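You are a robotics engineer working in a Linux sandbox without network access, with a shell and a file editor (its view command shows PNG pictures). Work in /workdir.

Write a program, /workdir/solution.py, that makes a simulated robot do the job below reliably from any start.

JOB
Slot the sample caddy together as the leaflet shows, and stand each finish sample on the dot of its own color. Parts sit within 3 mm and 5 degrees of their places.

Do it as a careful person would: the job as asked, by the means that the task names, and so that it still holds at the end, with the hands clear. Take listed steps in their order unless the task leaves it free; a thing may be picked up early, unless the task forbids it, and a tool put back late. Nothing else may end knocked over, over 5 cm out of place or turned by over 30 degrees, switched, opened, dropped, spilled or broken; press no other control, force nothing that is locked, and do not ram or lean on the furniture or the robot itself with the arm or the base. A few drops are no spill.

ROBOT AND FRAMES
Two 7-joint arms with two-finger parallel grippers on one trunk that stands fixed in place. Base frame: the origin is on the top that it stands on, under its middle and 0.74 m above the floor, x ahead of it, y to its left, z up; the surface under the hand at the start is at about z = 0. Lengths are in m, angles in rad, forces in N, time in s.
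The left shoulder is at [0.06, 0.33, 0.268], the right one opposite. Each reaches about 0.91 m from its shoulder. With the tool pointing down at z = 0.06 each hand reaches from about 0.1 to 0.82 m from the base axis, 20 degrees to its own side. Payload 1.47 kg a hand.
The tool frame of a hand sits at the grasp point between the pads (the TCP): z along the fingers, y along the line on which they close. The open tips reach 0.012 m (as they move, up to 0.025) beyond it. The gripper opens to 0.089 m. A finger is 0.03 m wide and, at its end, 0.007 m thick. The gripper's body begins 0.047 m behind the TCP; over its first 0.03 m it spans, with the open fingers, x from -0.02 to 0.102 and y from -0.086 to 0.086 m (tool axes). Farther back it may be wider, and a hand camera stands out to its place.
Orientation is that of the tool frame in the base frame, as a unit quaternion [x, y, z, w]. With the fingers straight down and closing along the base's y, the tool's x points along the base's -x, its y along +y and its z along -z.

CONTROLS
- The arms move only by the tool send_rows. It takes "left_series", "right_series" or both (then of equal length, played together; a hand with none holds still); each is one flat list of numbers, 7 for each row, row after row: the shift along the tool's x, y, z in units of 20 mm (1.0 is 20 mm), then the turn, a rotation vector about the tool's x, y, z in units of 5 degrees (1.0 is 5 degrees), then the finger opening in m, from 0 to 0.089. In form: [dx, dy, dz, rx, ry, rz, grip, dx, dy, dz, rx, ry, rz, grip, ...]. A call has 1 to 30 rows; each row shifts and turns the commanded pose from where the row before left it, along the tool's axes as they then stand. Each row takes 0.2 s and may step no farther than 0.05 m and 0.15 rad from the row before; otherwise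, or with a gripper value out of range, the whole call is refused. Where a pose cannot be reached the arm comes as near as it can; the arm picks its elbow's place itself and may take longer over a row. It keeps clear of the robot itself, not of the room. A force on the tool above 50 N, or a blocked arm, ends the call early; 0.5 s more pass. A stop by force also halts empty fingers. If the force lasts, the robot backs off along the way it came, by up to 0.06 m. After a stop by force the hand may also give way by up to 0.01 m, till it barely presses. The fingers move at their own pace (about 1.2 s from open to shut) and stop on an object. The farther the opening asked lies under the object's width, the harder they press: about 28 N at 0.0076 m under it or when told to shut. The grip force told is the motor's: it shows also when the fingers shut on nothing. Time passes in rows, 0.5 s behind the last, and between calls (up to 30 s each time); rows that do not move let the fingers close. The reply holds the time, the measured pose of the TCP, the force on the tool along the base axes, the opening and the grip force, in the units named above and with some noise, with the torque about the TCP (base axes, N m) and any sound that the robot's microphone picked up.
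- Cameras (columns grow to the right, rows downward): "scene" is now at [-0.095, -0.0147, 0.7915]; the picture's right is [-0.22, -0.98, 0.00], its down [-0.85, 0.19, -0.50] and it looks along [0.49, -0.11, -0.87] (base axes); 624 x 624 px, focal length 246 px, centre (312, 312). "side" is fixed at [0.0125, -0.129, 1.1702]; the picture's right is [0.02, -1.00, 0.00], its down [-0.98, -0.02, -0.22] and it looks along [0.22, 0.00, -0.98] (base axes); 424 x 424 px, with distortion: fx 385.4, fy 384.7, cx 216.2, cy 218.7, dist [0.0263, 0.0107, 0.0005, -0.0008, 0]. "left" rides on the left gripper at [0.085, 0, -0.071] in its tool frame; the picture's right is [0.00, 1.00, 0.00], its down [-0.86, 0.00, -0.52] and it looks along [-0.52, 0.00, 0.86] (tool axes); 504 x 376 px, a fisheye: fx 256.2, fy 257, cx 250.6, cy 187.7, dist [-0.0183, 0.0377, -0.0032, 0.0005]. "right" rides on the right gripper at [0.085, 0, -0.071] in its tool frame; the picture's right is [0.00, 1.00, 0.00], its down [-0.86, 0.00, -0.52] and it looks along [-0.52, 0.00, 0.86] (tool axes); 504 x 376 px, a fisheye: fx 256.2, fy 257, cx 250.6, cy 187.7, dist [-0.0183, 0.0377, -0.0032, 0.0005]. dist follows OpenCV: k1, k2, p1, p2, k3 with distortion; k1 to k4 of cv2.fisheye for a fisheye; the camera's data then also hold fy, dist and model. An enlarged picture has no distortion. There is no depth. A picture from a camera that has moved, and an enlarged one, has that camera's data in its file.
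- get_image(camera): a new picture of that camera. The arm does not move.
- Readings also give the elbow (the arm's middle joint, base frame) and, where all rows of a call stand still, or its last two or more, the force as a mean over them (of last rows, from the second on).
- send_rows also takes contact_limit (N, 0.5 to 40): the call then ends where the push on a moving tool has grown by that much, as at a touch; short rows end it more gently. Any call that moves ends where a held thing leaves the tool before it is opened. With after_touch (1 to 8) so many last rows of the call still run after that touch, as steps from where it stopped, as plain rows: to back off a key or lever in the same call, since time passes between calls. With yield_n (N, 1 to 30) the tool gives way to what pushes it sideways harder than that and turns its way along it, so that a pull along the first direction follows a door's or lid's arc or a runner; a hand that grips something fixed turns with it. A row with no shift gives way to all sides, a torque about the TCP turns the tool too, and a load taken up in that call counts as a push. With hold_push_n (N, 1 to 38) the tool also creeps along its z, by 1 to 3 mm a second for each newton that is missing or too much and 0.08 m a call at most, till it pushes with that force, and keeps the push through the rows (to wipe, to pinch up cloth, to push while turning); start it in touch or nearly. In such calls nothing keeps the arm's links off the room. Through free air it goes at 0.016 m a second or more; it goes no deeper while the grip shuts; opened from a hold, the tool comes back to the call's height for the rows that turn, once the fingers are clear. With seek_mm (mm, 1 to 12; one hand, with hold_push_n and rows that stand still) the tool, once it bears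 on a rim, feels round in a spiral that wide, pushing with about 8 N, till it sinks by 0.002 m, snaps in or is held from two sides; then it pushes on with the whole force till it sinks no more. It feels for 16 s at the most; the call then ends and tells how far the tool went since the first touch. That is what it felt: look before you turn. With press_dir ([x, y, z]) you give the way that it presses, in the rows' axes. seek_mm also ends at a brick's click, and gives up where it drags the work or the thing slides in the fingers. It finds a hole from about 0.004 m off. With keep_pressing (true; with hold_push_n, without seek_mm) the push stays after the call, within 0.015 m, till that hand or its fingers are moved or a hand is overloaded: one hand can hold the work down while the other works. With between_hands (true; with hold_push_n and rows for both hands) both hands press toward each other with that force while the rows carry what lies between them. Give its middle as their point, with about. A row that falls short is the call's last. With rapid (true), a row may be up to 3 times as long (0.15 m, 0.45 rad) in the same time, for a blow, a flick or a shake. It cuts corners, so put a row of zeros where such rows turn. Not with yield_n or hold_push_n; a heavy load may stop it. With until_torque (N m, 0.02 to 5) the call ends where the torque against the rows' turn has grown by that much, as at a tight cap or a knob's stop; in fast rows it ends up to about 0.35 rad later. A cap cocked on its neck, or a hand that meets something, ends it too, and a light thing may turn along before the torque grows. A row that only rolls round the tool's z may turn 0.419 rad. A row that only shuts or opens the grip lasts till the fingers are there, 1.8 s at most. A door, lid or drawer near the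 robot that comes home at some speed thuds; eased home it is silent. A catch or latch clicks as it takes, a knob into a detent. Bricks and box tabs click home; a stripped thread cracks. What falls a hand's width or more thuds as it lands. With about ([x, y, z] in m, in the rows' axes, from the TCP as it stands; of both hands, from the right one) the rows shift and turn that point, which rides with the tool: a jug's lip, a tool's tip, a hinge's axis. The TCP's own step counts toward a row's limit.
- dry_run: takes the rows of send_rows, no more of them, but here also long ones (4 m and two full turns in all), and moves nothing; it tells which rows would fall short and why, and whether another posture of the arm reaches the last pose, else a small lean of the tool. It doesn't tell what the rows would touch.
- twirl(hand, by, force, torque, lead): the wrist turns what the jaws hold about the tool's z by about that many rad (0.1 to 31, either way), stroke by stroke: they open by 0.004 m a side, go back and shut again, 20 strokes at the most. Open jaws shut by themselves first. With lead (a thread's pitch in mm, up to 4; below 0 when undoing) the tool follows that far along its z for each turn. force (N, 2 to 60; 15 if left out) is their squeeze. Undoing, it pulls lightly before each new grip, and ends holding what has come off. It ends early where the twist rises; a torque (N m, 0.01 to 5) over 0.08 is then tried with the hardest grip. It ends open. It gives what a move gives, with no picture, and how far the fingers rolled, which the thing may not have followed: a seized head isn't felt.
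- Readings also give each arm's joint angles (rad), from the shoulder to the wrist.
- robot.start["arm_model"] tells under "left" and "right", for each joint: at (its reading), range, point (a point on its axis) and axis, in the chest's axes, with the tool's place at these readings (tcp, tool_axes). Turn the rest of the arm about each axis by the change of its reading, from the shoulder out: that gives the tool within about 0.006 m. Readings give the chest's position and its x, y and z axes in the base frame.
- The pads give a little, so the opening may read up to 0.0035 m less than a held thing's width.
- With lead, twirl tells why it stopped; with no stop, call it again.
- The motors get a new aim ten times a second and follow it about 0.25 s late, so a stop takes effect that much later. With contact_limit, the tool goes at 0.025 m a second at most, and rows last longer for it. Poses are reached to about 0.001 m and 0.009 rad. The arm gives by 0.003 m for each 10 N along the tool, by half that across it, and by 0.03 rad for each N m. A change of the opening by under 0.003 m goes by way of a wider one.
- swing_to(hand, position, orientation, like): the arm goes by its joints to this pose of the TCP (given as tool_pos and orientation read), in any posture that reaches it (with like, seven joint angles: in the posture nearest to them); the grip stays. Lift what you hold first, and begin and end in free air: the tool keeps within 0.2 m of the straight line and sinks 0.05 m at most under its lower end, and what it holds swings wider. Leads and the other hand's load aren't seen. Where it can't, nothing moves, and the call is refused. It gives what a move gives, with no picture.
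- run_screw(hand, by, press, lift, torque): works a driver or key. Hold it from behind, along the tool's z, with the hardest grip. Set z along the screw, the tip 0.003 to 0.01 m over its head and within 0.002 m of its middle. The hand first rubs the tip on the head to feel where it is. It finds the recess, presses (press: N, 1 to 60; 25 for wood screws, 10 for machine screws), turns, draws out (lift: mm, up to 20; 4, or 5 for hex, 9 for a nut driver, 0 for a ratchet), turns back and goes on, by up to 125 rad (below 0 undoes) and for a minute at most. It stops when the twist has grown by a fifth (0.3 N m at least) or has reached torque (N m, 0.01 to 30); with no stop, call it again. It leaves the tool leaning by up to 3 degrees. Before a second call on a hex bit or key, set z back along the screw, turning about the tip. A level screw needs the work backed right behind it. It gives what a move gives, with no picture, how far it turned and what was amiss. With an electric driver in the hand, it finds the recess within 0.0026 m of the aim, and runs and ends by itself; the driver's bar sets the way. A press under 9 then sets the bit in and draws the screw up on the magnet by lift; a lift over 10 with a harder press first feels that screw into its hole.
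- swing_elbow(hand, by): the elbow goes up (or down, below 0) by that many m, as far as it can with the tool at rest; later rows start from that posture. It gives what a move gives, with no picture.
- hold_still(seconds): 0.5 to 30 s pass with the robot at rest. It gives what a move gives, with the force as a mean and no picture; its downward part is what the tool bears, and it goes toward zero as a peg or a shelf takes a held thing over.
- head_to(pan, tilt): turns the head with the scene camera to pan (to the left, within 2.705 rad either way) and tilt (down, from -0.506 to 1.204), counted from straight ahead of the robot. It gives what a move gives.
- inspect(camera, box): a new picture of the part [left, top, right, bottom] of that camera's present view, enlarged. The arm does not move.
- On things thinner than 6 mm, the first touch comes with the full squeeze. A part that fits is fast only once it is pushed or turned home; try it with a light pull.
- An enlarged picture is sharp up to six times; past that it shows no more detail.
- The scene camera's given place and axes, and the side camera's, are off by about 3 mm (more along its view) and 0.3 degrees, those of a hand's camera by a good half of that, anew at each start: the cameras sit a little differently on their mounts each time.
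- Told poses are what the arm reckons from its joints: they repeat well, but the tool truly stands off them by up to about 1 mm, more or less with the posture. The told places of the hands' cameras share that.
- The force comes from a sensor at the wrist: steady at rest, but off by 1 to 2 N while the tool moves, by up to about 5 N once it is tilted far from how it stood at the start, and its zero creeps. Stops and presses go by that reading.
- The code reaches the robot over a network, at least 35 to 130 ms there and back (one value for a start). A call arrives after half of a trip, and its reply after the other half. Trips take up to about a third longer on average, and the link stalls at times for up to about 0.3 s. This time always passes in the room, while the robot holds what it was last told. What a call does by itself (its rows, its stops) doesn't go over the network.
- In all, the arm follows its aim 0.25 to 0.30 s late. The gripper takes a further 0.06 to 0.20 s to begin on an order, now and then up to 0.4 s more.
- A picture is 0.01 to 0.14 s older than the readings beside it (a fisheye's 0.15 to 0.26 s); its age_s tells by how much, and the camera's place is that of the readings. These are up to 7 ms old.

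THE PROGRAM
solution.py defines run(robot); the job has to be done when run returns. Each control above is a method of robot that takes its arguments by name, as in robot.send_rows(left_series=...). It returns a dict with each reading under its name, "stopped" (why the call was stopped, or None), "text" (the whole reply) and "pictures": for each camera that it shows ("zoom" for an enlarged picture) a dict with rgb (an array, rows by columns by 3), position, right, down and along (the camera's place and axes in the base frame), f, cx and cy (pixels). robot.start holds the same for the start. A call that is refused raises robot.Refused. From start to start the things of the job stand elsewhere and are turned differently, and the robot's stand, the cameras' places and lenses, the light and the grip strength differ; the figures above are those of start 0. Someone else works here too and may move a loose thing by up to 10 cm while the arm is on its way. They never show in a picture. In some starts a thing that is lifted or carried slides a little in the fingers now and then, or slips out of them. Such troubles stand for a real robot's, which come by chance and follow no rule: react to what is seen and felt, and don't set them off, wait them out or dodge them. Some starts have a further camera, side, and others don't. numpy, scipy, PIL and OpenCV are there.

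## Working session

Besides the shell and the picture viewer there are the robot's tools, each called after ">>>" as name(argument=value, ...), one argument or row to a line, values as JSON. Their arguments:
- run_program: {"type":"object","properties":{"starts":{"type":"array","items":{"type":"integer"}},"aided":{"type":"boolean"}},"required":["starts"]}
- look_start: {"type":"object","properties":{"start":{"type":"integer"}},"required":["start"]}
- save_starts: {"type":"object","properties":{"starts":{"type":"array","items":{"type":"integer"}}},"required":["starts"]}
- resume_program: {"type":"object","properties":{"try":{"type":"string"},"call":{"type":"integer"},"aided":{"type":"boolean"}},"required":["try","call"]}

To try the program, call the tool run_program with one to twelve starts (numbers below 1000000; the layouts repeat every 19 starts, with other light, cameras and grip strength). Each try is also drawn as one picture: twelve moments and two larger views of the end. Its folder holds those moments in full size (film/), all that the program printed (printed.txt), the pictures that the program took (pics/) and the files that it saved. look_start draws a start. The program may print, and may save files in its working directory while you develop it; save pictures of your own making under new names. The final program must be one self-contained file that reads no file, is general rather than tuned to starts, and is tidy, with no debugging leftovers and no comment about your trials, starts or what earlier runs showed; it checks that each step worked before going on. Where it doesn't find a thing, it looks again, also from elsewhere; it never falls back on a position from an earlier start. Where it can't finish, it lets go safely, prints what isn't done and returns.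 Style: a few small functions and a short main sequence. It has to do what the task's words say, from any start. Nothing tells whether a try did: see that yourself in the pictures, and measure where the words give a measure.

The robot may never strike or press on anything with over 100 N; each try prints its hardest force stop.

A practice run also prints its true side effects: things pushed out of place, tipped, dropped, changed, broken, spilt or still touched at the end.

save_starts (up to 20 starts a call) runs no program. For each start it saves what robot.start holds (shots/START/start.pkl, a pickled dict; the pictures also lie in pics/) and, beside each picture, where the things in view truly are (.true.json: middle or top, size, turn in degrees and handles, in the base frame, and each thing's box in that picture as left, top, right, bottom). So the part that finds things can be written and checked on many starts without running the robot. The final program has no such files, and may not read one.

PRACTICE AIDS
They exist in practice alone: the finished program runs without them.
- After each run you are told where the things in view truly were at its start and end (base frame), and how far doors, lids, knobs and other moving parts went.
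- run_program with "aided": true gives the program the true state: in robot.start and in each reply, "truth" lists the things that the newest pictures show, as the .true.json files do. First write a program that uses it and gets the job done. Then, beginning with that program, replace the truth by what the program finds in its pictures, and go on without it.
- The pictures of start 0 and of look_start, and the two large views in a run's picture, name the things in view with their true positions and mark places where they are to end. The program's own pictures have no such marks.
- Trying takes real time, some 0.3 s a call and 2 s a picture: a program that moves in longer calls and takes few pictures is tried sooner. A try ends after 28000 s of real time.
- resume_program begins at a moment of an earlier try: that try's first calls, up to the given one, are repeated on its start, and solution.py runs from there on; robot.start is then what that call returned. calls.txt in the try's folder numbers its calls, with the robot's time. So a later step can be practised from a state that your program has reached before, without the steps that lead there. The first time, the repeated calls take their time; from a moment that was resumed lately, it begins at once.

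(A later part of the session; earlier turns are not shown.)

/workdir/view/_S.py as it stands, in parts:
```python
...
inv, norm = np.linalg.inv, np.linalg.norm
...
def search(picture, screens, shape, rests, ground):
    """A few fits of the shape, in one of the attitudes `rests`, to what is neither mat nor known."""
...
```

```bash
cd /workdir && ls && wc -l src/*.py && cat build.py && cat log.py
```

```text
__pycache__
bdrop.py
build.py
cam.py
dev.py
drop.py
e1.py
e2.py
e3.py
e4.py
e5.py
ed.py
ev.sh
exp.py
fake.py
kin.py
lg.sh
log.py
m2.py
ov.py
pics
rect.py
res.py
runs
sheet.py
shots
slip.py
solution.py
src
start0
swings.py
t1.py
t2.py
t3.py
t4.py
t5.py
t6.py
t7.py
t_bench.py
t_bp.py
t_cal.py
t_col.py
t_crop.py
t_crops.py
t_cs.py
t_dir.py
t_fb.py
t_held.py
t_lb.py
t_lb2.py
t_ly.py
t_ly0.py
t_lying.py
t_map.py
t_notch.py
t_plan.py
t_reg.py
t_samp.py
t_scan.py
t_seat.py
t_seat2.py
t_see.py
t_see2.py
t_slip.py
t_sw.py
t_time.py
t_x.py
t_y.py
truth.py
view
  314 src/p1_geometry.py
  202 src/p2_vision.py
  262 src/p3_arm.py
  173 src/p4_bench.py
  259 src/p5_cell.py
  436 src/p6_work.py
  162 src/p7_job.py
 1808 total
import glob,sys
def text(extra=None,upto=9):
    s=''.join(open(f).read() for f in sorted(glob.glob('/workdir/src/p[0-9]*.py')) if int(f.split('/p')[-1][0])<=upto)
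    return s+''.join(open(e).read() for e in (extra.split(',') if extra else []))
def module(upto=9,extra=None):
    import types
    open('/workdir/view/_S.py','w').write(text(extra,upto))
    m=types.ModuleType('S');sys.modules['S']=m
    exec(compile(text(extra,upto),'/workdir/view/_S.py','exec'),m.__dict__);return m
if __name__=='__main__':
    source=text(sys.argv[1] if len(sys.argv)>1 else None).rstrip('\n')+'\n'
    open('/workdir/solution.py','w').write(source)


# ---- development logging
import time, pickle
np.set_printoptions(suppress=True, precision=2, linewidth=220)
K6 = np.array([1e3] * 3 + [180 / np.pi] * 3)
NCALL = [0]
LOG = []
TRUTH = {}
GUARD = 1900
def say(*a):
    LOG.append(f"{time.process_time():.0f} #{NCALL[0]} " + " ".join(str(x) for x in a))
    open("log.txt", "a").write(LOG[-1] + "\n")
class Spy:
    def __init__(s, robot): s.robot, s.start, s.Refused = robot, robot.start, robot.Refused
    def __getattr__(s, name):
        def f(**k):
            try: r = getattr(s.robot, name)(**k)
            except s.Refused as e:
                say("REFUSED (FAILED-like)", name, {a: np.round(b, 3).tolist() if isinstance(b, list) else b for a, b in k.items()}, e); raise
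            NCALL[0] += 1
            if r.get("clock", 0) > GUARD:
                print("GUARD"); summary(); raise SystemExit("guard")
            for t in r.get("truth") or []: TRUTH[t["name"], tuple(t["centre"])] = t
            if name in ("send_rows", "swing_to"):
                h = k.get("hand") or ("left" if "left_series" in k else "right")
                extra = [l for l in r["text"].split("\n") if not l.startswith(("left_", "right_", "left joints", "right joints", "clock", "chest", "head", "truth", "stopped"))]
                say("   ", name, h, r["clock"], np.array(r[h + "_tool_pos"]) * 1e3, "F", r[h + "_ft_force"], "gap", r[h + "_finger_gap"], r[h + "_finger_force"],
                    {a: b for a, b in k.items() if not a.endswith("series") and a not in ("hand", "position", "orientation", "like")} or "", (r["stopped"] or "").replace("the force on the tool changed by as much as was asked; the commanded pose now lies on the row's line, as far along as the tool got", "touch"), " | ".join(extra)[:300])
            elif name in ("get_image", "inspect"): say("    picture", k["camera"])
            return r
        return f
def wrap(owner, name, show):
    old = owner[name] if isinstance(owner, dict) else getattr(owner, name)
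    def new(*a, **k):
        try: out = old(*a, **k)
        except Failed as e:
            say(name, "FAILED", e); raise
        m = show(out, *a, **k)
        if m is not None: say(name, m)
        return out
    if isinstance(owner, dict): owner[name] = new
    else: setattr(owner, name, new)
def fitstr(f): return f"{vector(f.T) * K6} share {f.share:.2f} shown {f.shown:.2f}"
wrap(globals(), "search", lambda f, p, s, shape, *a: f"{shape.name} {fitstr(f[0])}" if f and f[0].share > 0.4 else None)
def dump(p, cell, *a):
    pickle.dump(dict(data=p.data, T=p.T, mat=p.mat, screens=(p.screens.T, p.screens.size), caddy=[(t.shape.name, t.T) for t in cell.caddy],
                     loose=[(t.shape.name, t.T, list(t.colors)) for t in cell.loose], racks={s.name: (b.T, b.size) for s, b in cell.racks.items()},
                     bench=getattr(cell, "bench", None), ground=cell.ground[[0, -1]][:, [0, -1]], walls=(cell.walls.T, cell.walls.size),
                     load={a.hand: a.load and (a.load.shape.name, a.load.T) for a in cell.arms}, tools={a.hand: a.tool for a in cell.arms}, q={a.hand: a.q for a in cell.arms}), open(f"look_{NCALL[0]:04d}.pkl", "wb"))
wrap(Cell, "picture", dump)
wrap(globals(), "is_gone", lambda g, p, s, t: f"{t.shape.name} {t.T[:3, 3] * 1e3}" if g else None)
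wrap(Cell, "calibrate", lambda o, c, a: f"{a.hand} base {vector(c.caddy[0].T) * K6} mount {vector(a.mount) * K6}")
wrap(globals(), "take", lambda o, c, w: None)
_take = take
def take(c, w):
    t = w.thing
    say(f"plan {t.shape.name} at {t.middle * 1e3} tipped {t.tipped} axis {t.T[:3, 2]} arm {w.arm.hand} grip {vector(w.grip.T @ inv(DOWN)) * K6} q {w.posture} cost {w.cost:.0f}", (t.color, np.isfinite(t.colors).all(1).sum()) if t.shape is SAMPLE else "")
    return _take(c, w)
_refine = refine
def refine(views, shape, T, *a):
    f = _refine(views, shape, T, *a)
    import sys
    who = sys._getframe(1).f_code.co_name
    if who not in ("search", "locate"): say("  refine", who, shape.name, fitstr(f), f"close {f.closeness:.2f} moved", vector(inv(T) @ f.T) * K6)
    return f
wrap(globals(), "locate", lambda f, v, shape, poses, *a: f"{shape.name} {fitstr(f)} close {f.closeness:.2f} moved {vector(inv(poses[len(poses) // 2]) @ f.T) * K6}")
wrap(globals(), "line_up", lambda T, c, w, seat: f"tool off home {vector(inv(T) @ w.arm.tool) * K6} lag {vector(inv(w.arm.aim) @ w.arm.tool) * K6}")
wrap(globals(), "lower", lambda ok, w, home: f"off {(w.arm.tool - home)[:3, 3] * 1e3}")
wrap(globals(), "is_seated", lambda ok, *a: f"{ok}" if ok else "no (FAILED-like)")
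wrap(globals(), "put", lambda o, c, w: f"done at {w.thing.middle * 1e3} tipped {w.thing.tipped}")
wrap(globals(), "hand_over", lambda *a: "done")
wrap(globals(), "push_aside", lambda *a: "done (FAILED-like)")
wrap(Cell, "find_lost_board", lambda t, *a: f"(FAILED-like) {t.middle * 1e3} x {t.T[:3, 0]} n {t.T[:3, 1]}")
wrap(globals(), "put_back", lambda *a: "done")
wrap(globals(), "clip_attitude", lambda T, p, s, t: f"{t.T[:3, 2]} -> {T[:3, 2]}")
wrap(globals(), "next_way", lambda w, c, things, seats: None if w.seats is seats else "RELAY FAILED-like")
_between = between_pads
def between_pads(T, nominal):
    import sys
    f, out = sys._getframe(1), _between(T, nominal)
    if f.f_code.co_name == "measure_held" and corners_apart(f.f_locals["shape"], out, nominal) > 3 * MM: say("SLID (FAILED-like)", f.f_locals["shape"].name, vector(inv(nominal) @ out) * K6)
    return out
wrap(Cell, "survey", lambda *a: None)
wrap(Cell, "calibrate_scene", lambda o, c, p: f"{vector(c.scene_mount) * K6}")
wrap(globals(), "prepare", lambda o, c, places: "\n" + "\n".join([f"{t.shape.name} {(vector(t.T) * K6)[[0, 1, 5]]} {t.color if t.shape is SAMPLE else ''}" for t in c.loose] + [f"dot {p.color}" for p in places[11:]]))
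NAMED = {k: v for k, v in list(globals().items()) if isinstance(v, Shape) or isinstance(v, type) and v.__module__ == Shape.__module__}
NAMED.update({f"rack{i}": r[0] for i, r in enumerate(RACKS)})
class Packer(pickle.Pickler):
    def persistent_id(s, o):
        if isinstance(o, Spy): return "robot"
        if isinstance(o, (Shape, type)): return next((k for k, v in NAMED.items() if v is o), None)
class Unpacker(pickle.Unpickler):
    def persistent_load(s, k): return NAMED[k]
_fill = fill
def fill(c, places):
    say("=====", 17 - len(places), places[0].shape.name)
    if 17 - len(places) >= STOP_AT: raise Failed("ENOUGH") if places.clear() is None else None
    Packer(open(f"state_{17 - len(places):02d}_{NCALL[0]}.pkl", "wb")).dump((c, places))
    return _fill(c, places)
RESUME = RESUME_CALL = RESUME_PATCH = None
_run = run
def run(robot):
    if RESUME:
        global Cell, leaflet_places, prepare
        NAMED["robot"] = Spy(robot)
        cell, places = Unpacker(open(RESUME, "rb")).load()
        NCALL[0] = RESUME_CALL
        cell.rests, cell.out = STANDING + FALLEN, set(cell.arms)
        if RESUME_PATCH: RESUME_PATCH(cell)
        for a in cell.arms: a.reading = robot.start; a.holds_out = None; a.aim = a.tool; a.opening = a.gap
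        Cell, leaflet_places, prepare = (lambda r: cell), (lambda: places), (lambda *a: None)
    _run(Spy(robot))
    summary()
def summary():
    print("calls", NCALL, "cpu", round(time.process_time()), *list(dict.fromkeys(l.split(" ", 1)[1][:100] for l in LOG if "FAILED" in l and "SLID" not in l))[:SHOW], sep="\n")
SHOW, STOP_AT = 12, 99
```

```bash
cd /workdir && cat src/p7_job.py
```

```text
# ---------------------------------------------------------------- the job

@dataclass
class Place:
    """Where a part belongs, in the base's frame; a sample's place has the color of its dot."""
    shape: Shape
    T: np.ndarray
    color: np.ndarray = None


def leaflet_places():
    """The places in the order of the leaflet's steps."""
    return ([Place(DIVIDER, pose(0, y * MM)) for y in SLOTS_Y]
            + [Place(LONG_SIDE, pose(x * MM, rz=np.pi / 2)) for x in SIDES_X] + [Place(HANDLE, pose(rz=np.pi / 2))]
            + [Place(CLIP, pose(x * MM, y * MM, 38 * MM)) for x in SIDES_X for y in (96, -96)]
            + [Place(SAMPLE, pose(x * MM, y * MM)) for x, y in DOTS])


def all_found(cell, places):
    return all(cell.count(place.shape) >= sum(other.shape is place.shape for other in places) for place in places)


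def prepare(cell, places):
    """Find the room and the base, calibrate the cameras, read the dots' colors and find the parts."""
    cell.find_room()
    base = cell.base
    close_up = cell.zoom(base.T)
    pictures = [picture for arm in cell.arms for picture in cell.calibrate(arm)]
    cell.find_racks(pictures)
    cell.survey(lambda: all_found(cell, places), pictures)
    cell.calibrate_scene(close_up)
    for place in places:
        if place.shape is SAMPLE:
            place.color = np.nanmedian([disc_color(*cell.view(picture, but=base), base.T @ place.T) for picture in pictures], 0)


def parts_for(cell, places):
    """The loose things that could fill the first place, or the one that is nearly in it.

    Samples are paired with the dots by their colors."""
    things = [thing for thing in cell.loose if thing.shape is places[0].shape]
    if places[0].shape is not SAMPLE:
        return [thing for thing in things if apart(thing.T, cell.base.T @ places[0].T) < 0.025] or things
    change = np.array([[thing.color - place.color for thing in things] for place in places])
    change -= 0.7 * change.mean(-1, keepdims=True)
    return [things[linear_sum_assignment((change ** 2).sum(-1))[1][0]]]


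def free_spots(cell):
    """Seats on the mat in front of the robot, well apart, with room all round, and turned every way."""
    spots, best = cell.ground[15:-15:5, 15:-15:5].reshape(-1, 3), []
    spots = spots[spots[:, 0] > 0.1]
    around = cell.things() + cell.room(cell.arms[0]) + cell.room(cell.arms[1])
    worth = Boxes(pose(*spots.T)[:, None] @ pose(z=0.02), np.zeros((1, 4))).gap(around, far=0.14)
    worth -= 0.1 * norm(spots - cell.base.T[:3, 3], axis=1)
    for _ in range(8):
        best.append(pose(*spots[worth.argmax()], rz=np.arange(8) * np.pi / 4))
        worth[norm(spots - spots[worth.argmax()], axis=1) < 0.15] = -1
    return inv(cell.base.T) @ np.vstack(best)


def can_stand_up(cell, thing, seat):
    """Whether a thing that lies on its side at the seat can be taken there so as to stand it up."""
    grip = HANDLING[thing.shape].grips[1][0]
    return any(best_way(cell, arm, thing, cell.base.T @ seat @ thing.shape.turns, grip).cost < 60 for arm in cell.arms)


def detours(cell, thing, seats):
    """Ways to carry a thing to a free spot first, turning it up if it has fallen, or to clear away one beside it."""
    spots = free_spots(cell)
    for tipped, attitude in enumerate(ATTITUDES.get(thing.shape, [])[:thing.tipped + 1]):
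        way = plan(cell, thing, (spots @ attitude)[[tipped != 1 or can_stand_up(cell, thing, spot @ attitude) for spot in spots]])
        yield replace(way, cost=way.cost + 30 + 90 * tipped)
    for other in [other for other in cell.loose if other.shape in ATTITUDES and 0 < apart(other.T, thing.T) < 0.2]:
        way = plan(cell, other, spots)
        cell.loose.remove(other)
        way.cost += plan(cell, thing, spots if thing.tipped else seats).cost + 30
        cell.loose.append(other)
        yield way


def next_way(cell, things, seats):
    """The way to carry one of the things to one of the seats or, where that is much harder, a detour.

    A thing that no grip serves for is to be looked for anew."""
    ways = []
    for thing in things:
        ways.append(Way(np.inf) if thing.tipped else plan(cell, thing, seats))
        if ways[-1].cost < 40:
            return ways[-1]
    way = min([*ways, *detours(cell, things[0], seats)], key=lambda way: way.cost)
    if np.isinf(way.cost):
        cell.forget(things[0])
        raise Failed(f"no grip serves for the {things[0].shape.name}")
    return way


def is_seated(cell, arm, thing):
    """Whether a thing is seen at the seat where it was just put, at first or second sight; else it is loose."""
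    seat, is_board = inv(cell.base.T) @ thing.T, thing.shape in BOARDS
    near = pose(z=0.006 * is_board) @ grid(x=(0.006, 0.002), y=(0.006, 0.002), z=(0.006 * is_board, 0.002))
    spread = doubt(1.5, 1.5, 1.5, 1, 1, 1) if is_board else doubt(1.5, 1.5, 0, 0, 0, 1)
    for again in (False, True):
        if again:
            arm.move(arm.aim @ pose(z=-0.03, rz=0.6))
        pictures, base = cell.look_twice(arm, thing.T)
        fit = track([cell.view(picture, but=thing) for picture in pictures], thing.shape, base @ seat, base @ seat @ near, spread)
        if fit.share > 0.5 and apart(fit.T, base @ seat) < 3.2 * MM:
            thing.T = cell.base.T @ seat
            return True
    thing.T = fit.T
    return False


def way_to_lost_board(cell, places, seats):
    """Find a fallen board of the kind for these places, and the way to take it; where there is none, push it aside."""
    thing = cell.find_lost_board(places[0].shape, [place.T for place in places])
    way = plan(cell, thing, seats)
    if np.isinf(way.cost):
        try:
            push_aside(cell, thing)
        finally:
            cell.forget(thing)
        raise Failed(f"the {thing.shape.name} lies where it cannot be taken")
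    return way


def fill(cell, places):
    """Put the right part into the first of the places, trying again where something goes wrong."""
    place = places[0]
    alike = [other for other in places if other.shape is place.shape]
    seats, trouble = place.T @ place.shape.turns, f"the {place.shape.name} does not stay in its place"
    for attempt in range(24):
        cell.setbacks = min(attempt, 8)
        cell.loose = [thing for thing in cell.loose if not thing.is_lying_board]
        is_lost = place.shape in BOARDS and not all_found(cell, alike)
        cell.survey(lambda: is_lost or all_found(cell, places))
        try:
            way = way_to_lost_board(cell, alike, seats) if is_lost else next_way(cell, parts_for(cell, places), seats)
            way = carry(cell, way)
            if way.seats is seats and is_seated(cell, way.arm, way.thing):
                cell.forget(way.thing)
                return cell.caddy.append(way.thing)
        except Failed as failure:
            trouble = str(failure)
    raise Failed(trouble)


def run(robot):
    cell, places = Cell(robot), leaflet_places()
    try:
        retry(3, prepare, cell, places)
        while places:
            fill(cell, places)
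            places.pop(0)
    except Failed as failure:
        print(f"Stopped: {failure}. Not placed: {', '.join(place.shape.name for place in places)}.")
    for arm in cell.arms:
        with suppress(Failed):
            cell.park(arm)
```

```bash
cd /workdir && cat src/p1_geometry.py src/p2_vision.py | head -330
```

```text
"""Slot the sample caddy together and stand each finish sample on the dot of its own color.

The scene camera finds the bench and the parts, a hand camera measures each part and its place
by fitting their edges, and a box model of the arms keeps every move clear of the room.
A pose is a 4 x 4 matrix in the robot's base frame; lengths are in m unless marked as mm.
"""
import copy
import itertools
from contextlib import suppress
from dataclasses import dataclass, field, replace

import cv2
import numpy as np
from scipy import ndimage
from scipy.optimize import linear_sum_assignment
from scipy.sparse.csgraph import dijkstra
from scipy.spatial.transform import Rotation

MM = 0.001
DEG = np.pi / 180
RANDOM = np.random.default_rng(0)
inv, norm = np.linalg.inv, np.linalg.norm


class Failed(Exception):
    """A step did not work."""


def retry(times, step, *arguments):
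    for _ in range(times - 1):
        with suppress(Failed):
            return step(*arguments)
    return step(*arguments)


# ---------------------------------------------------------------- poses

def pose(x=0.0, y=0.0, z=0.0, rx=0.0, ry=0.0, rz=0.0):
    """A shift and a rotation vector as a pose; arrays give a stack of poses."""
    v = np.stack(np.broadcast_arrays(x, y, z, rx, ry, rz), -1).astype(float)
    T = np.tile(np.eye(4), v.shape[:-1] + (1, 1))
    T[..., :3, :3] = Rotation.from_rotvec(v[..., 3:].reshape(-1, 3)).as_matrix().reshape(v.shape[:-1] + (3, 3))
    T[..., :3, 3] = v[..., :3]
    return T


def vector(T):
    """The shift and rotation vector of a pose or a stack of poses."""
    turn = Rotation.from_matrix(T[..., :3, :3].reshape(-1, 3, 3)).as_rotvec()
    return np.concatenate([T[..., :3, 3], turn.reshape(T.shape[:-2] + (3,))], -1)


def grid(**ranges):
    """All poses whose named freedoms run from -limit to limit, each given as (limit, step)."""
    axes = [np.arange(-round(limit / step), round(limit / step) + 1) * step for limit, step in ranges.values()]
    return pose(**{name: values.ravel() for name, values in zip(ranges, np.meshgrid(*axes))})


def apply(T, points):
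    return points @ np.swapaxes(T[..., :3, :3], -1, -2) + T[..., None, :3, 3]


def unit(v):
    return v / np.maximum(norm(v, axis=-1, keepdims=True), 1e-12)


def heading(T):
    return np.arctan2(T[1, 0], T[0, 0])


def apart(A, B):
    return norm(A[..., :3, 3] - B[..., :3, 3], axis=-1)


# ---------------------------------------------------------------- boxes: what is in the way of an arm or of a view

@dataclass
class Boxes:
    """Rounded boxes: the poses of their middles, and rows of three half sizes and a radius."""
    T: np.ndarray
    size: np.ndarray

    def __getitem__(self, which):
        return Boxes(self.T[..., which, :, :], self.size[which])

    def __add__(self, other):
        return Boxes(np.concatenate([self.T, other.T], -3), np.vstack([self.size, other.size]))

    def at(self, T):
        return Boxes(T[..., None, :, :] @ self.T, self.size)

    def grown(self, by):
        return Boxes(self.T, self.size + [0, 0, 0, by])

    def lowest(self):
        return (self.T[..., 2, 3] - (abs(self.T[..., 2, :3]) * self.size[:, :3]).sum(-1) - self.size[:, 3]).min(-1)

    def hide(self, eye, points):
        """Which points lie in or behind one of the boxes, seen from the eye."""
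        rays, middles = points - eye, self.T[:, :3, 3] - eye
        aside = (middles ** 2).sum(1) - np.maximum(unit(rays) @ middles.T, 0) ** 2
        i, j = np.nonzero(aside < (norm(self.size[:, :3], axis=1) + self.size[:, 3]) ** 2)
        start, way = (np.einsum("nki,nk->ni", self.T[j, :3, :3], v) for v in (-middles[j], rays[i]))
        half = self.size[j, :3] + self.size[j, 3:]
        ends = (np.stack([-half, half]) - start) / (way + 1e-12)
        hit = (ends.min(0).max(1, initial=0) < ends.max(0).min(1, initial=1)) & (abs(start) > half).any(1)
        return np.bincount(i[hit], minlength=len(points)) > 0

    def gap(self, others, far=0.05):
        """For each of a stack of placings, at least how far these boxes are from the others."""
        local = apply(inv(others.T), self.T[:, None, :, :3, 3])
        rough = norm(np.maximum(abs(local) - others.size[:, None, :3], 0), axis=-1) - others.size[:, None, 3]
        row, j, i = np.nonzero(rough - norm(self.size[:, :3], axis=1) - self.size[:, 3] < far)
        other = np.broadcast_to(others.T, self.T.shape[:1] + others.T.shape[-3:])[row, j]
        between, a, b, gaps = inv(self.T[row, i]) @ other, self.size[i], others.size[j], []
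        for T, own, foreign in ((between, a, b), (inv(between), b, a)):
            clear = abs(T[:, :3, 3]) - own[:, :3] - (abs(T[:, :3, :3]) * foreign[:, None, :3]).sum(-1)
            gaps.append(norm(np.maximum(clear, 0), axis=1) + np.minimum(clear.max(1), 0))
        least = np.full(len(self.T), far)
        np.minimum.at(least, row, np.maximum(*gaps) - a[:, 3] - b[:, 3])
        return least


def boxes(*rows, radius=0.0):
    """Boxes from rows of x0, x1, y0, y1, z0, z1 in mm, the rounding included."""
    ends = np.reshape(rows, (-1, 3, 2)) * MM
    halves = np.maximum(np.ptp(ends, axis=2) / 2 - radius * MM, 0)
    return Boxes(pose(*ends.mean(2).T), np.c_[halves, np.full(len(ends), radius * MM)])


def beads(a, b, radius):
    """A row of balls from a to b (mm)."""
    middles = np.linspace(a, b, 1 + int(np.ceil(norm(np.subtract(a, b)) / radius)))
    return boxes(*np.repeat(middles, 2, 1) + np.tile([-radius, radius], 3), radius=radius)


def joined(several):
    return sum(several, boxes())


# ---------------------------------------------------------------- shapes of the parts

@dataclass
class Prism:
    """An outline (mm) in the x-y plane of `frame`, drawn out along z from `low` to `high`.

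    The rows of `rim` tell how far outward and endward the two faces at its rims are turned."""
    outline: list
    low: float
    high: float
    frame: np.ndarray = field(default_factory=pose)
    rim: tuple = ((1, 0), (0, 1))

    def at(self, T):
        return replace(self, frame=T @ self.frame)

    def edges(self, step):
        """Rows of point, tangent and the normals of both faces."""
        corners, low, high = np.array(self.outline) * MM, self.low * MM, self.high * MM
        sides = np.roll(corners, -1, 0) - corners
        normals = np.c_[unit(sides)[:, ::-1] * [1, -1], np.zeros(len(sides))]
        rows = []
        for i, (a, side) in enumerate(zip(corners, sides)):
            for end, way in ((low, -1), (high, 1)):
                rows += line([*a, end], [*(a + side), end], *unit(np.dot(self.rim, [normals[i], [0, 0, way]])), step)
            rows += line([*a, low], [*a, high], normals[i - 1], normals[i], step)
        return moved(np.array(rows), self.frame)

    def hides(self, T, eye, points):
        """Which points this solid, standing at T, hides from the eye."""
        into = inv(T @ self.frame)
        eye = apply(into, eye[None])[0]
        ray = apply(into, points) - eye
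        ends = (np.array([self.low + 0.1, self.high - 0.1]) * MM - eye[2]) / (ray[:, 2:] + 1e-12)
        enter = np.maximum(ends.min(1), 0)[:, None]
        leave = np.minimum(ends.max(1), 1 - 0.8 * MM / norm(ray, axis=1))[:, None]
        corner = np.array(self.outline) * MM - eye[:2]
        side = np.roll(corner, -1, 0) - corner
        det = ray[:, :1] * side[:, 1] - ray[:, 1:2] * side[:, 0] + 1e-15
        along = (corner[:, 0] * side[:, 1] - corner[:, 1] * side[:, 0]) / det
        share = (corner[:, 0] * ray[:, 1:2] - corner[:, 1] * ray[:, :1]) / det
        crosses = (share >= 0) & (share < 1)
        through = (crosses & (along > enter) & (along < leave)).any(1)
        return (enter < leave)[:, 0] & (through | ((crosses & (along < enter)).sum(1) % 2 == 1))


def line(a, b, normal_a, normal_b, step):
    a, b = np.array(a), np.array(b)
    count = max(1, round(norm(b - a) / step))
    return [[a + (b - a) * (i + 0.5) / count, unit(b - a), normal_a, normal_b] for i in range(count)]


def moved(edges, T):
    out = edges @ np.swapaxes(T[..., None, :3, :3], -1, -2)
    out[..., 0, :] += T[..., None, :3, 3]
    return out


def rectangle(x0, x1, y0, y1):
    return [(x0, y0), (x1, y0), (x1, y1), (x0, y1)]


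def circle(radius):
    return [(radius * np.cos(t), radius * np.sin(t)) for t in np.arange(0, 360, 10) * DEG]


def mirrored(half):
    return half + [(-x, z) for x, z in reversed(half)]


def notch(x, mouth, way):
    """A chamfered notch in the edge at the height `mouth`, cut upward (way 1) or downward (-1)."""
    half = [(5.9, 0), (3.4, 2.5), (3.4, 25)]
    return [(x + way * side * dx, mouth + way * dz) for side, run in ((-1, half), (1, half[::-1])) for dx, dz in run]


@dataclass(eq=False)
class Shape:
    """A kind of thing: solids and marks for the cameras, boxes for the planner."""
    name: str
    solids: list
    boxes: Boxes
    step: float
    symmetry: int = 2
    marks: list = field(default_factory=list)

    def __post_init__(self):
        rows = [solid.edges(self.step) for solid in self.solids]
        for mark in self.marks:
            for a, b in zip(np.array(mark) * MM, np.roll(mark, -1, 0) * MM):
                rows.append(line([*a, 0], [*b, 0], [0, 0, 1], [0, 0, 1], self.step))
        self.edges = np.vstack(rows)
        self.turns = pose(rz=np.arange(self.symmetry) * 2 * np.pi / self.symmetry)


def core(shape, scale):
    """Points about the shape's first box, at that share of its half sizes."""
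    box = shape.boxes[0]
    return apply(box.T, np.array(list(itertools.product([-scale, 0, scale], repeat=3))) * box.size[:3])


UPRIGHT = pose(rx=np.pi / 2)
SLOTS_Y = (-96, -32, 32, 96)
SIDES_X = (55, -55)
DOTS = [(x, y) for x in (27.5, -27.5) for y in (64, 0, -64)]
BASE_TOP = 20 * MM
COMB = notch(32, 0, 1) + notch(96, 0, 1) + [(110.5, 0), (113, 2.5), (113, 50)]
TABBED = [(16, 0), (16, -8), (18, -10), (38, -10), (40, -8), (40, 0), (72, 0), (72, 47.5), (69.5, 50)]

DIVIDER = Shape("short divider", [Prism(mirrored(TABBED + notch(55, 50, -1) + notch(0, 50, -1)[:3]), -3, 3, UPRIGHT)],
                boxes((-72, 72, -3, 3, -10, 50)), 1.5 * MM)
LONG_SIDE = Shape("long side", [Prism(mirrored(COMB), -3, 3, UPRIGHT)], boxes((-113, 113, -3, 3, 0, 50)), 1.5 * MM)
HANDLE = Shape("handle panel", [Prism(mirrored(COMB + [(78, 50), (58, 115), (51, 122), (40, 125)]), -3, 3, UPRIGHT)],
               boxes((-113, 113, -3, 3, 0, 50), (-53, 53, -3, 3, 50, 125))
               + joined(boxes((-25, 0, -3, 3, 0, 72)).at(pose(rz=turn) @ pose(0.078, 0, 0.05, ry=-17 * DEG)) for turn in (0, np.pi)),
               1.5 * MM)
CLIP = Shape("corner clip", [Prism(rectangle(-11.5, 11.5, -11.5, 11.5), 0, 22)],
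             boxes((-11.5, 11.5, -11.5, 11.5, 0, 22)), MM, 4)
SAMPLE = Shape("finish sample", [Prism(circle(22.5), 2, 78, rim=((1, 0), (1, 1)))]
               + [Prism(circle(20.5), low, low + 3, rim=((1, 1), (0, 1))) for low in (0, 77)],
               joined(boxes((-16, 16, -16, 16, 0, 80)).at(pose(rz=turn * DEG)) for turn in (0, 30, 60)), 3 * MM, 12)
SAMPLE.turns = np.vstack([SAMPLE.turns, pose(z=0.08, rx=np.pi) @ SAMPLE.turns])
BASE = Shape("base", [Prism(rectangle(-84, 84, -125, 125), -17, 0)], boxes((-84, 84, -125, 125, -20, 0)), 3 * MM,
             marks=[rectangle(x - 12.5, x + 12.5, y - 3.4, y + 3.4) for x in (-28, 28) for y in SLOTS_Y])
BOARDS = (DIVIDER, LONG_SIDE, HANDLE)
ATTITUDES = {CLIP: [pose(), pose(0.011, 0, 0.0115, ry=-np.pi / 2), pose(z=0.022, ry=np.pi)],
             SAMPLE: [pose(), pose(0.04, 0, 0.0225, ry=-np.pi / 2)]}


@dataclass(eq=False)
class Thing:
    """A thing of some shape at the pose T, and the colors that its top has shown."""
    shape: Shape
    T: np.ndarray
    colors: list = field(default_factory=list)

    @property
    def color(self):
        return np.nanmedian(self.colors, 0)

    @property
    def boxes(self):
        return self.shape.boxes.at(self.T)

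    @property
    def middle(self):
        return self.boxes.T[0, :3, 3]

    @property
    def top(self):
        """The middle of a clip's or a sample's upper side."""
        return pose(*self.middle + [0, 0, 0.011 if self.shape is CLIP else 0.0225 if self.tipped else 0.04])

    @property
    def tipped(self):
        """By how many quarter turns it has fallen over."""
        return round(np.arccos(np.clip(self.T[2, 2], -1, 1)) / (np.pi / 2))

    @property
    def is_lying_board(self):
        return self.shape in BOARDS and self.tipped > 0


def filled_rack(name, length, width, boards):
    """A rack with boards (shape, y, z in mm) standing in it, as one shape; its first box is the rack's own."""
    held = [Thing(shape, pose(0, y * MM, z * MM)) for shape, y, z in boards]
    solids = [Prism(rectangle(-length, length, -width, width), 0, 24)] + [board.shape.solids[0].at(board.T) for board in held]
    block = boxes((-length, length, -width, width, 0, 24))
    return Shape(name, solids, joined([block] + [board.boxes for board in held]), 3 * MM), held


RACKS = [filled_rack("divider rack", 60, 78, [(DIVIDER, y, 16) for y in (-60, -20, 20, 60)]),
         filled_rack("panel rack", 80, 63, [(LONG_SIDE, 45, 6), (LONG_SIDE, 0, 6), (HANDLE, -45, 6)])]


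# ---------------------------------------------------------------- pictures

class Picture:
    """A picture with its camera's place and lens; `mount` corrects the told place."""

    def __init__(self, data, mount=np.eye(4)):
        self.data = data
        axes = np.array([data[name] for name in ("right", "down", "along")]).T
        self.T = pose(*data["position"], *Rotation.from_matrix(axes).as_rotvec()) @ mount
        self.size = np.array(data["rgb"].shape[1::-1])
        self.mat, self.screens = np.zeros(3), boxes()
        self.fisheye = data.get("model") == "fisheye"
        self.rgb = cv2.GaussianBlur(np.asarray(data["rgb"], np.float32) + 25, (0, 0), 0.6)

    @property
```

```bash
cd /workdir && cat src/p2_vision.py
```

```text
# ---------------------------------------------------------------- pictures

class Picture:
    """A picture with its camera's place and lens; `mount` corrects the told place."""

    def __init__(self, data, mount=np.eye(4)):
        self.data = data
        axes = np.array([data[name] for name in ("right", "down", "along")]).T
        self.T = pose(*data["position"], *Rotation.from_matrix(axes).as_rotvec()) @ mount
        self.size = np.array(data["rgb"].shape[1::-1])
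        self.mat, self.screens = np.zeros(3), boxes()
        self.fisheye = data.get("model") == "fisheye"
        self.rgb = cv2.GaussianBlur(np.asarray(data["rgb"], np.float32) + 25, (0, 0), 0.6)

    @property
    def eye(self):
        return self.T[:3, 3]

    def project(self, points):
        data = self.data
        v = (points - self.eye) @ self.T[:3, :3]
        if self.fisheye:
            radius = np.maximum(np.hypot(v[..., 0], v[..., 1]), 1e-9)
            angle = np.arctan2(radius, v[..., 2])
            scale = angle * np.polyval([*data["dist"][::-1], 1], angle ** 2) / radius
        else:
            scale = 1 / np.maximum(v[..., 2], 1e-6)
        return v[..., :2] * scale[..., None] * [data["f"], data.get("fy", data["f"])] + [data["cx"], data["cy"]]

    def shows(self, uv):
        inside = ((uv > 4) & (uv < self.size - 4)).all(-1)
        return inside & (norm(uv - self.size / 2, axis=-1) < 0.53 * self.size[0]) if self.fisheye else inside

    def sees(self, points, screens):
        """Which points lie in the picture and are not hidden by the boxes `screens`."""
        seen = self.shows(self.project(points))
        seen[seen] = ~screens.hide(self.eye, points[seen])
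        return seen

    def colors(self, uv):
        """The colors at the pixel positions uv."""
        flat = np.clip(uv.reshape(-1, 2) - 0.5, -10, 9000).astype(np.float32)
        rows = np.resize(flat, (len(flat) // 1000 + 1, 1000, 2))
        values = cv2.remap(self.rgb, rows, None, cv2.INTER_LINEAR, borderMode=cv2.BORDER_REPLICATE)
        return values.reshape(-1, 3)[:len(flat)].reshape(uv.shape[:-1] + (3,))

    def tones(self, uv):
        return np.log(self.colors(uv))


# ---------------------------------------------------------------- fitting a shape to the edges in pictures

NUDGE = 1e-5


def facing(picture, edges):
    """Which edges are turned to the camera, and which of them are marks or part of the outline."""
    view = unit(picture.eye - edges[..., 0, :])
    along, first, second = (np.einsum("...i,...i", edges[..., k, :], view) for k in (1, 2, 3))
    bend = np.einsum("...i,...i", edges[..., 2, :], edges[..., 3, :])
    front = (np.maximum(first, second) > 0) & (abs(along) < 0.985)
    outline = front & ((first * second < 0) | (bend > 0.9999))
    return outline | (front & (bend < 0.9)), outline


def front_edges(picture, shape, T):
    """The edges of a shape at T that it does not itself hide from the camera."""
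    edges = moved(shape.edges, T)
    keep, _ = facing(picture, edges)
    for solid in shape.solids:
        keep[keep] = ~solid.hides(T, picture.eye, edges[keep, 0])
    return shape.edges[keep]


def in_view(picture, screens, edges, T):
    return edges[picture.sees(apply(T, edges[:, 0]), screens)]


def edge_pixels(picture, edges, T):
    """Where the edges lie in the picture, their normals there, and the pixels per m."""
    points = apply(T, edges[:, 0])
    uv = picture.project(points)
    tangent = unit(picture.project(apply(T, edges[:, 0] + 0.1 * MM * edges[:, 1])) - uv)
    return uv, tangent[..., ::-1] * [1, -1], picture.data["f"] / norm(points - picture.eye, axis=-1)


def nearest_edges(picture, uv, normal, reach):
    """Along each normal, the offset (px) of the best color step within `reach` px, and its strength."""
    half = int(np.ceil(reach.max())) + 2
    steps = np.arange(-half, half + 1)
    across = uv[:, None] + normal[:, None] * steps[:, None]
    profile = np.mean([picture.colors(across + k * normal[:, None, ::-1] * [1, -1]) for k in (-1, 0, 1)], 0)
    strength = norm(np.gradient(profile, axis=1) / profile.mean(1, keepdims=True), axis=-1)
    peaks = (strength >= np.roll(strength, 1, 1)) & (strength > np.roll(strength, -1, 1))
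    peaks &= abs(steps) <= reach[:, None]
    best = np.argmax(peaks * np.sqrt(strength) * (1 - 0.6 * (steps / reach[:, None]) ** 2), 1).clip(1, 2 * half - 1)
    rows = np.arange(len(uv))
    before, at, after = (strength[rows, best + k] for k in (-1, 0, 1))
    return steps[best] + 0.5 * (before - after) / np.minimum(before - 2 * at + after, -1e-9), at * peaks[rows, best]


def doubt(x=0.0, y=0.0, z=0.0, rx=0.0, ry=0.0, rz=0.0):
    """Likely errors of a pose, given in mm and degrees."""
    return np.maximum([x * MM, y * MM, z * MM, rx * DEG, ry * DEG, rz * DEG], 1e-6)


def rest_doubt(thing, shift, turn, slack=0):
    """Likely errors of a resting thing: a shift along the bench, a turn about the vertical and, unless it can be
    propped on something, little else."""
    vertical = abs(thing.T[2, :3]) > 0.7
    slack = 3 if thing.tipped and thing.shape is not CLIP else slack
    return doubt(*np.where(vertical, 1.5 * slack, shift), *np.where(vertical, turn, slack))


@dataclass
class Fit:
    """A fitted pose. Of its outline, the part `shown` is in view, and of that, `share` was found."""
    T: np.ndarray
    share: float = 0.0
    shown: float = 0.0
    closeness: float = 0.0
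    mount: np.ndarray = None

    @property
    def score(self):
        return self.share * min(1, self.shown / 0.5)


def misses(picture, edges, poses, reach):
    """How far (px) the picture's edges lie from those at the first pose, the slopes toward the others, and weights."""
    uv, normal, scale = edge_pixels(picture, edges, poses[0])
    pixels = np.maximum(reach * scale, 2.0)
    miss, strength = nearest_edges(picture, uv, normal, pixels)
    slope = ((picture.project(apply(poses[1:], edges[:, 0])) - uv) * normal).sum(-1).T / NUDGE
    return miss, slope, np.clip(strength / 0.03 - 0.7, 0, 1) / (1 + (2.5 * miss / pixels) ** 2)


def refine(views, shape, T, spread, reach, mount_spread=None):
    """Fit the pose T to the edges in views (picture, screens), looking `reach` m to either side.

    The first view counts as it is and the others may be off a little; with `mount_spread`, all are off alike."""
    shared = mount_spread is not None
    spread = np.r_[spread, mount_spread if shared else doubt(), np.tile(doubt(0.5, 0.5, 0.5), len(views) - 1)]
    columns = [np.r_[:6, np.arange(6, 12) + (0 if shared else 6 * k)] for k in range(len(views))]
    change, nudges = np.zeros(len(spread)), np.vstack([np.zeros(12), NUDGE * np.eye(12)])
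    for step, reach in enumerate(np.geomspace(reach, 0.3 * MM, 8)):
        poses = [picture.T @ inv(picture.T @ pose(*(change[own] + nudges).T[6:])) @ T @ pose(*(change[own] + nudges).T[:6])
                 for (picture, _), own in zip(views, columns)]
        if step % 4 == 0:
            front = [front_edges(picture, shape, at[0]) for (picture, _), at in zip(views, poses)]
            visible = [in_view(*view, edges, at[0]) for view, edges, at in zip(views, front, poses)]
        if sum(map(len, visible)) < 20:
            return Fit(T)
        stiffness, pull, weights = np.diag(spread ** -2), -change / spread ** 2, []
        for (picture, _), edges, at, own in zip(views, visible, poses, columns):
            if len(edges):
                miss, slope, weight = misses(picture, edges, at, reach)
                stiffness[np.ix_(own, own)] += slope.T * weight @ slope
                pull[own] += slope.T * weight @ miss
                weights += list(weight)
        change += np.linalg.solve(stiffness, pull)
    outline, whole = (np.concatenate([facing(view[0], moved(edges, at[0]))[1] for view, edges, at in zip(views, some, poses)])
                      for some in (visible, front))
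    share = np.sum(np.array(weights)[outline] > 0.35) / (1 + outline.sum())
    return Fit(T @ pose(*change[:6]), share, outline.sum() / (1 + whole.sum()), np.mean(weights), pose(*change[6:12]))


def edge_scores(picture, edges, poses, blur):
    """For each pose, how well the edges that face the camera lie on color steps, from 0 to 1."""
    scores = []
    for stack in np.array_split(poses, 1 + len(poses) * len(edges) // 200000):
        uv, normal, scale = edge_pixels(picture, edges, stack)
        gap = normal * np.maximum(blur * scale, 1.2)[..., None]
        step = norm(picture.tones(uv + gap) - picture.tones(uv - gap), axis=-1)
        counted, _ = facing(picture, moved(edges, stack))
        scores.append((np.tanh(step / 0.25) * picture.shows(uv) * counted).sum(-1) / (1 + counted.sum(-1)))
    return np.concatenate(scores)


def locate(views, shape, poses, blur, spread):
    """Score the poses, which lie close together, refine the best few, and return the best fit."""
    middle, scores, fits = poses[len(poses) // 2], np.zeros(len(poses)), []
    for picture, screens in views:
        edges = in_view(picture, screens, front_edges(picture, shape, middle), middle)
        if len(edges):
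            scores += len(edges) * edge_scores(picture, edges[::1 + len(edges) // 150], poses, blur)
    corners = apply(poses, core(shape, 1))
    for _ in range(4):
        best = np.argmax(scores)
        fits.append(refine(views, shape, poses[best], spread, max(2 * blur, 2 * MM)))
        scores[abs(corners - corners[best]).max((1, 2)) < max(2.5 * blur, 3 * MM)] = -1
    return max(fits, key=lambda fit: fit.closeness)


def track(views, shape, T, poses, spread):
    """Fit a thing at T; unless that fits well, or about as well as any, find it among the poses."""
    fit = refine(views, shape, T, spread, 2 * MM)
    if fit.share > 0.88:
        return fit
    other = locate(views, shape, poses, 1.2 * MM, spread)
    return other if other.closeness > 1.1 * fit.closeness else fit
```

```bash
cd /workdir && grep -h "refine is_seated\|locate sample\|is_seated" runs/032*/*/log.txt 2>/dev/null | head -5; ls runs | tail -8; ls runs/032* | head; cat ev.sh lg.sh
```

```text
032_start129
032_start130
032_start131
033_start128
034_start128
035_start122
035_start124
035_start128
runs/032_start120:
calls.txt
film
film.png
log.txt
look_0001.pkl
look_0004.pkl
look_0005.pkl
look_0008.pkl
look_0011.pkl
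#!/bin/bash
# ev.sh RUN [FROM] : the events of a run from the first trouble on
L=$(ls -d /workdir/runs/$1*/ | head -1)log.txt
grep -E "FAILED|DROPPED| plan |=====|put done|put_back|clip_attitude|is_gone|thud" $L | awk -v a=${2:-0} '{n=substr($2,2)+0; if(n>=a) print}' | sed -e 's/  */ /g' -e 's/ q \[[^]]*\]//' -e 's/(array.*//' | cut -d' ' -f2- | uniq | cut -c1-170
#!/bin/bash
# lg.sh RUN FROM TO [WIDTH]
L=$(ls -d /workdir/runs/$1*/ | head -1)log.txt
awk -v a=$2 -v b=$3 '{n=substr($2,2)+0; if($2 ~ /^#/ && n>=a && n<=b) print}' $L | grep -v "picture " | sed -e "s/'press_dir': \[[^]]*\]//" -e 's/  */ /g' | cut -d' ' -f2- | cut -c1-${4:-190}
```

```bash
cd /workdir && grep -h -B1 "is_seated True\|is_seated no" runs/032*/log.txt | grep -v "^--" | grep -v is_seated | sed -e 's/  */ /g' | python3 -c "
import sys,re,numpy as np,collections
d=collections.defaultdict(list)
for l in sys.stdin:
    m=re.search(r'(short divider|long side|handle panel|corner clip|finish sample).*moved \[(.*)\]',l)
    if m:
        v=np.array(m.group(2).split(),float); d[m.group(1)].append(np.linalg.norm(v[:3]))
for k,v in d.items(): print(k,len(v),np.sort(v)[-12:].round(1))
"; ls runs/032_start121 | grep -v "look_\|state_"
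```

```text
short divider 44 [1.  1.  1.1 1.1 1.1 1.2 1.3 1.5 4.8 4.9 5.  5.3]
long side 22 [0.7 0.8 1.2 5.3 5.6 5.9 5.9 6.  6.1 6.1 6.2 6.3]
handle panel 11 [0.5 0.6 0.9 0.9 1.  5.  5.1 5.3 5.4 5.4 5.6]
corner clip 44 [0.6 0.6 0.6 0.6 0.7 0.7 0.7 0.8 0.8 0.8 0.9 0.9]
finish sample 63 [1.5 1.5 1.5 1.5 1.6 1.7 1.9 1.9 1.9 1.9 2.5 3.3]
calls.txt
film
film.png
log.txt
pics
printed.txt
solution.py
```

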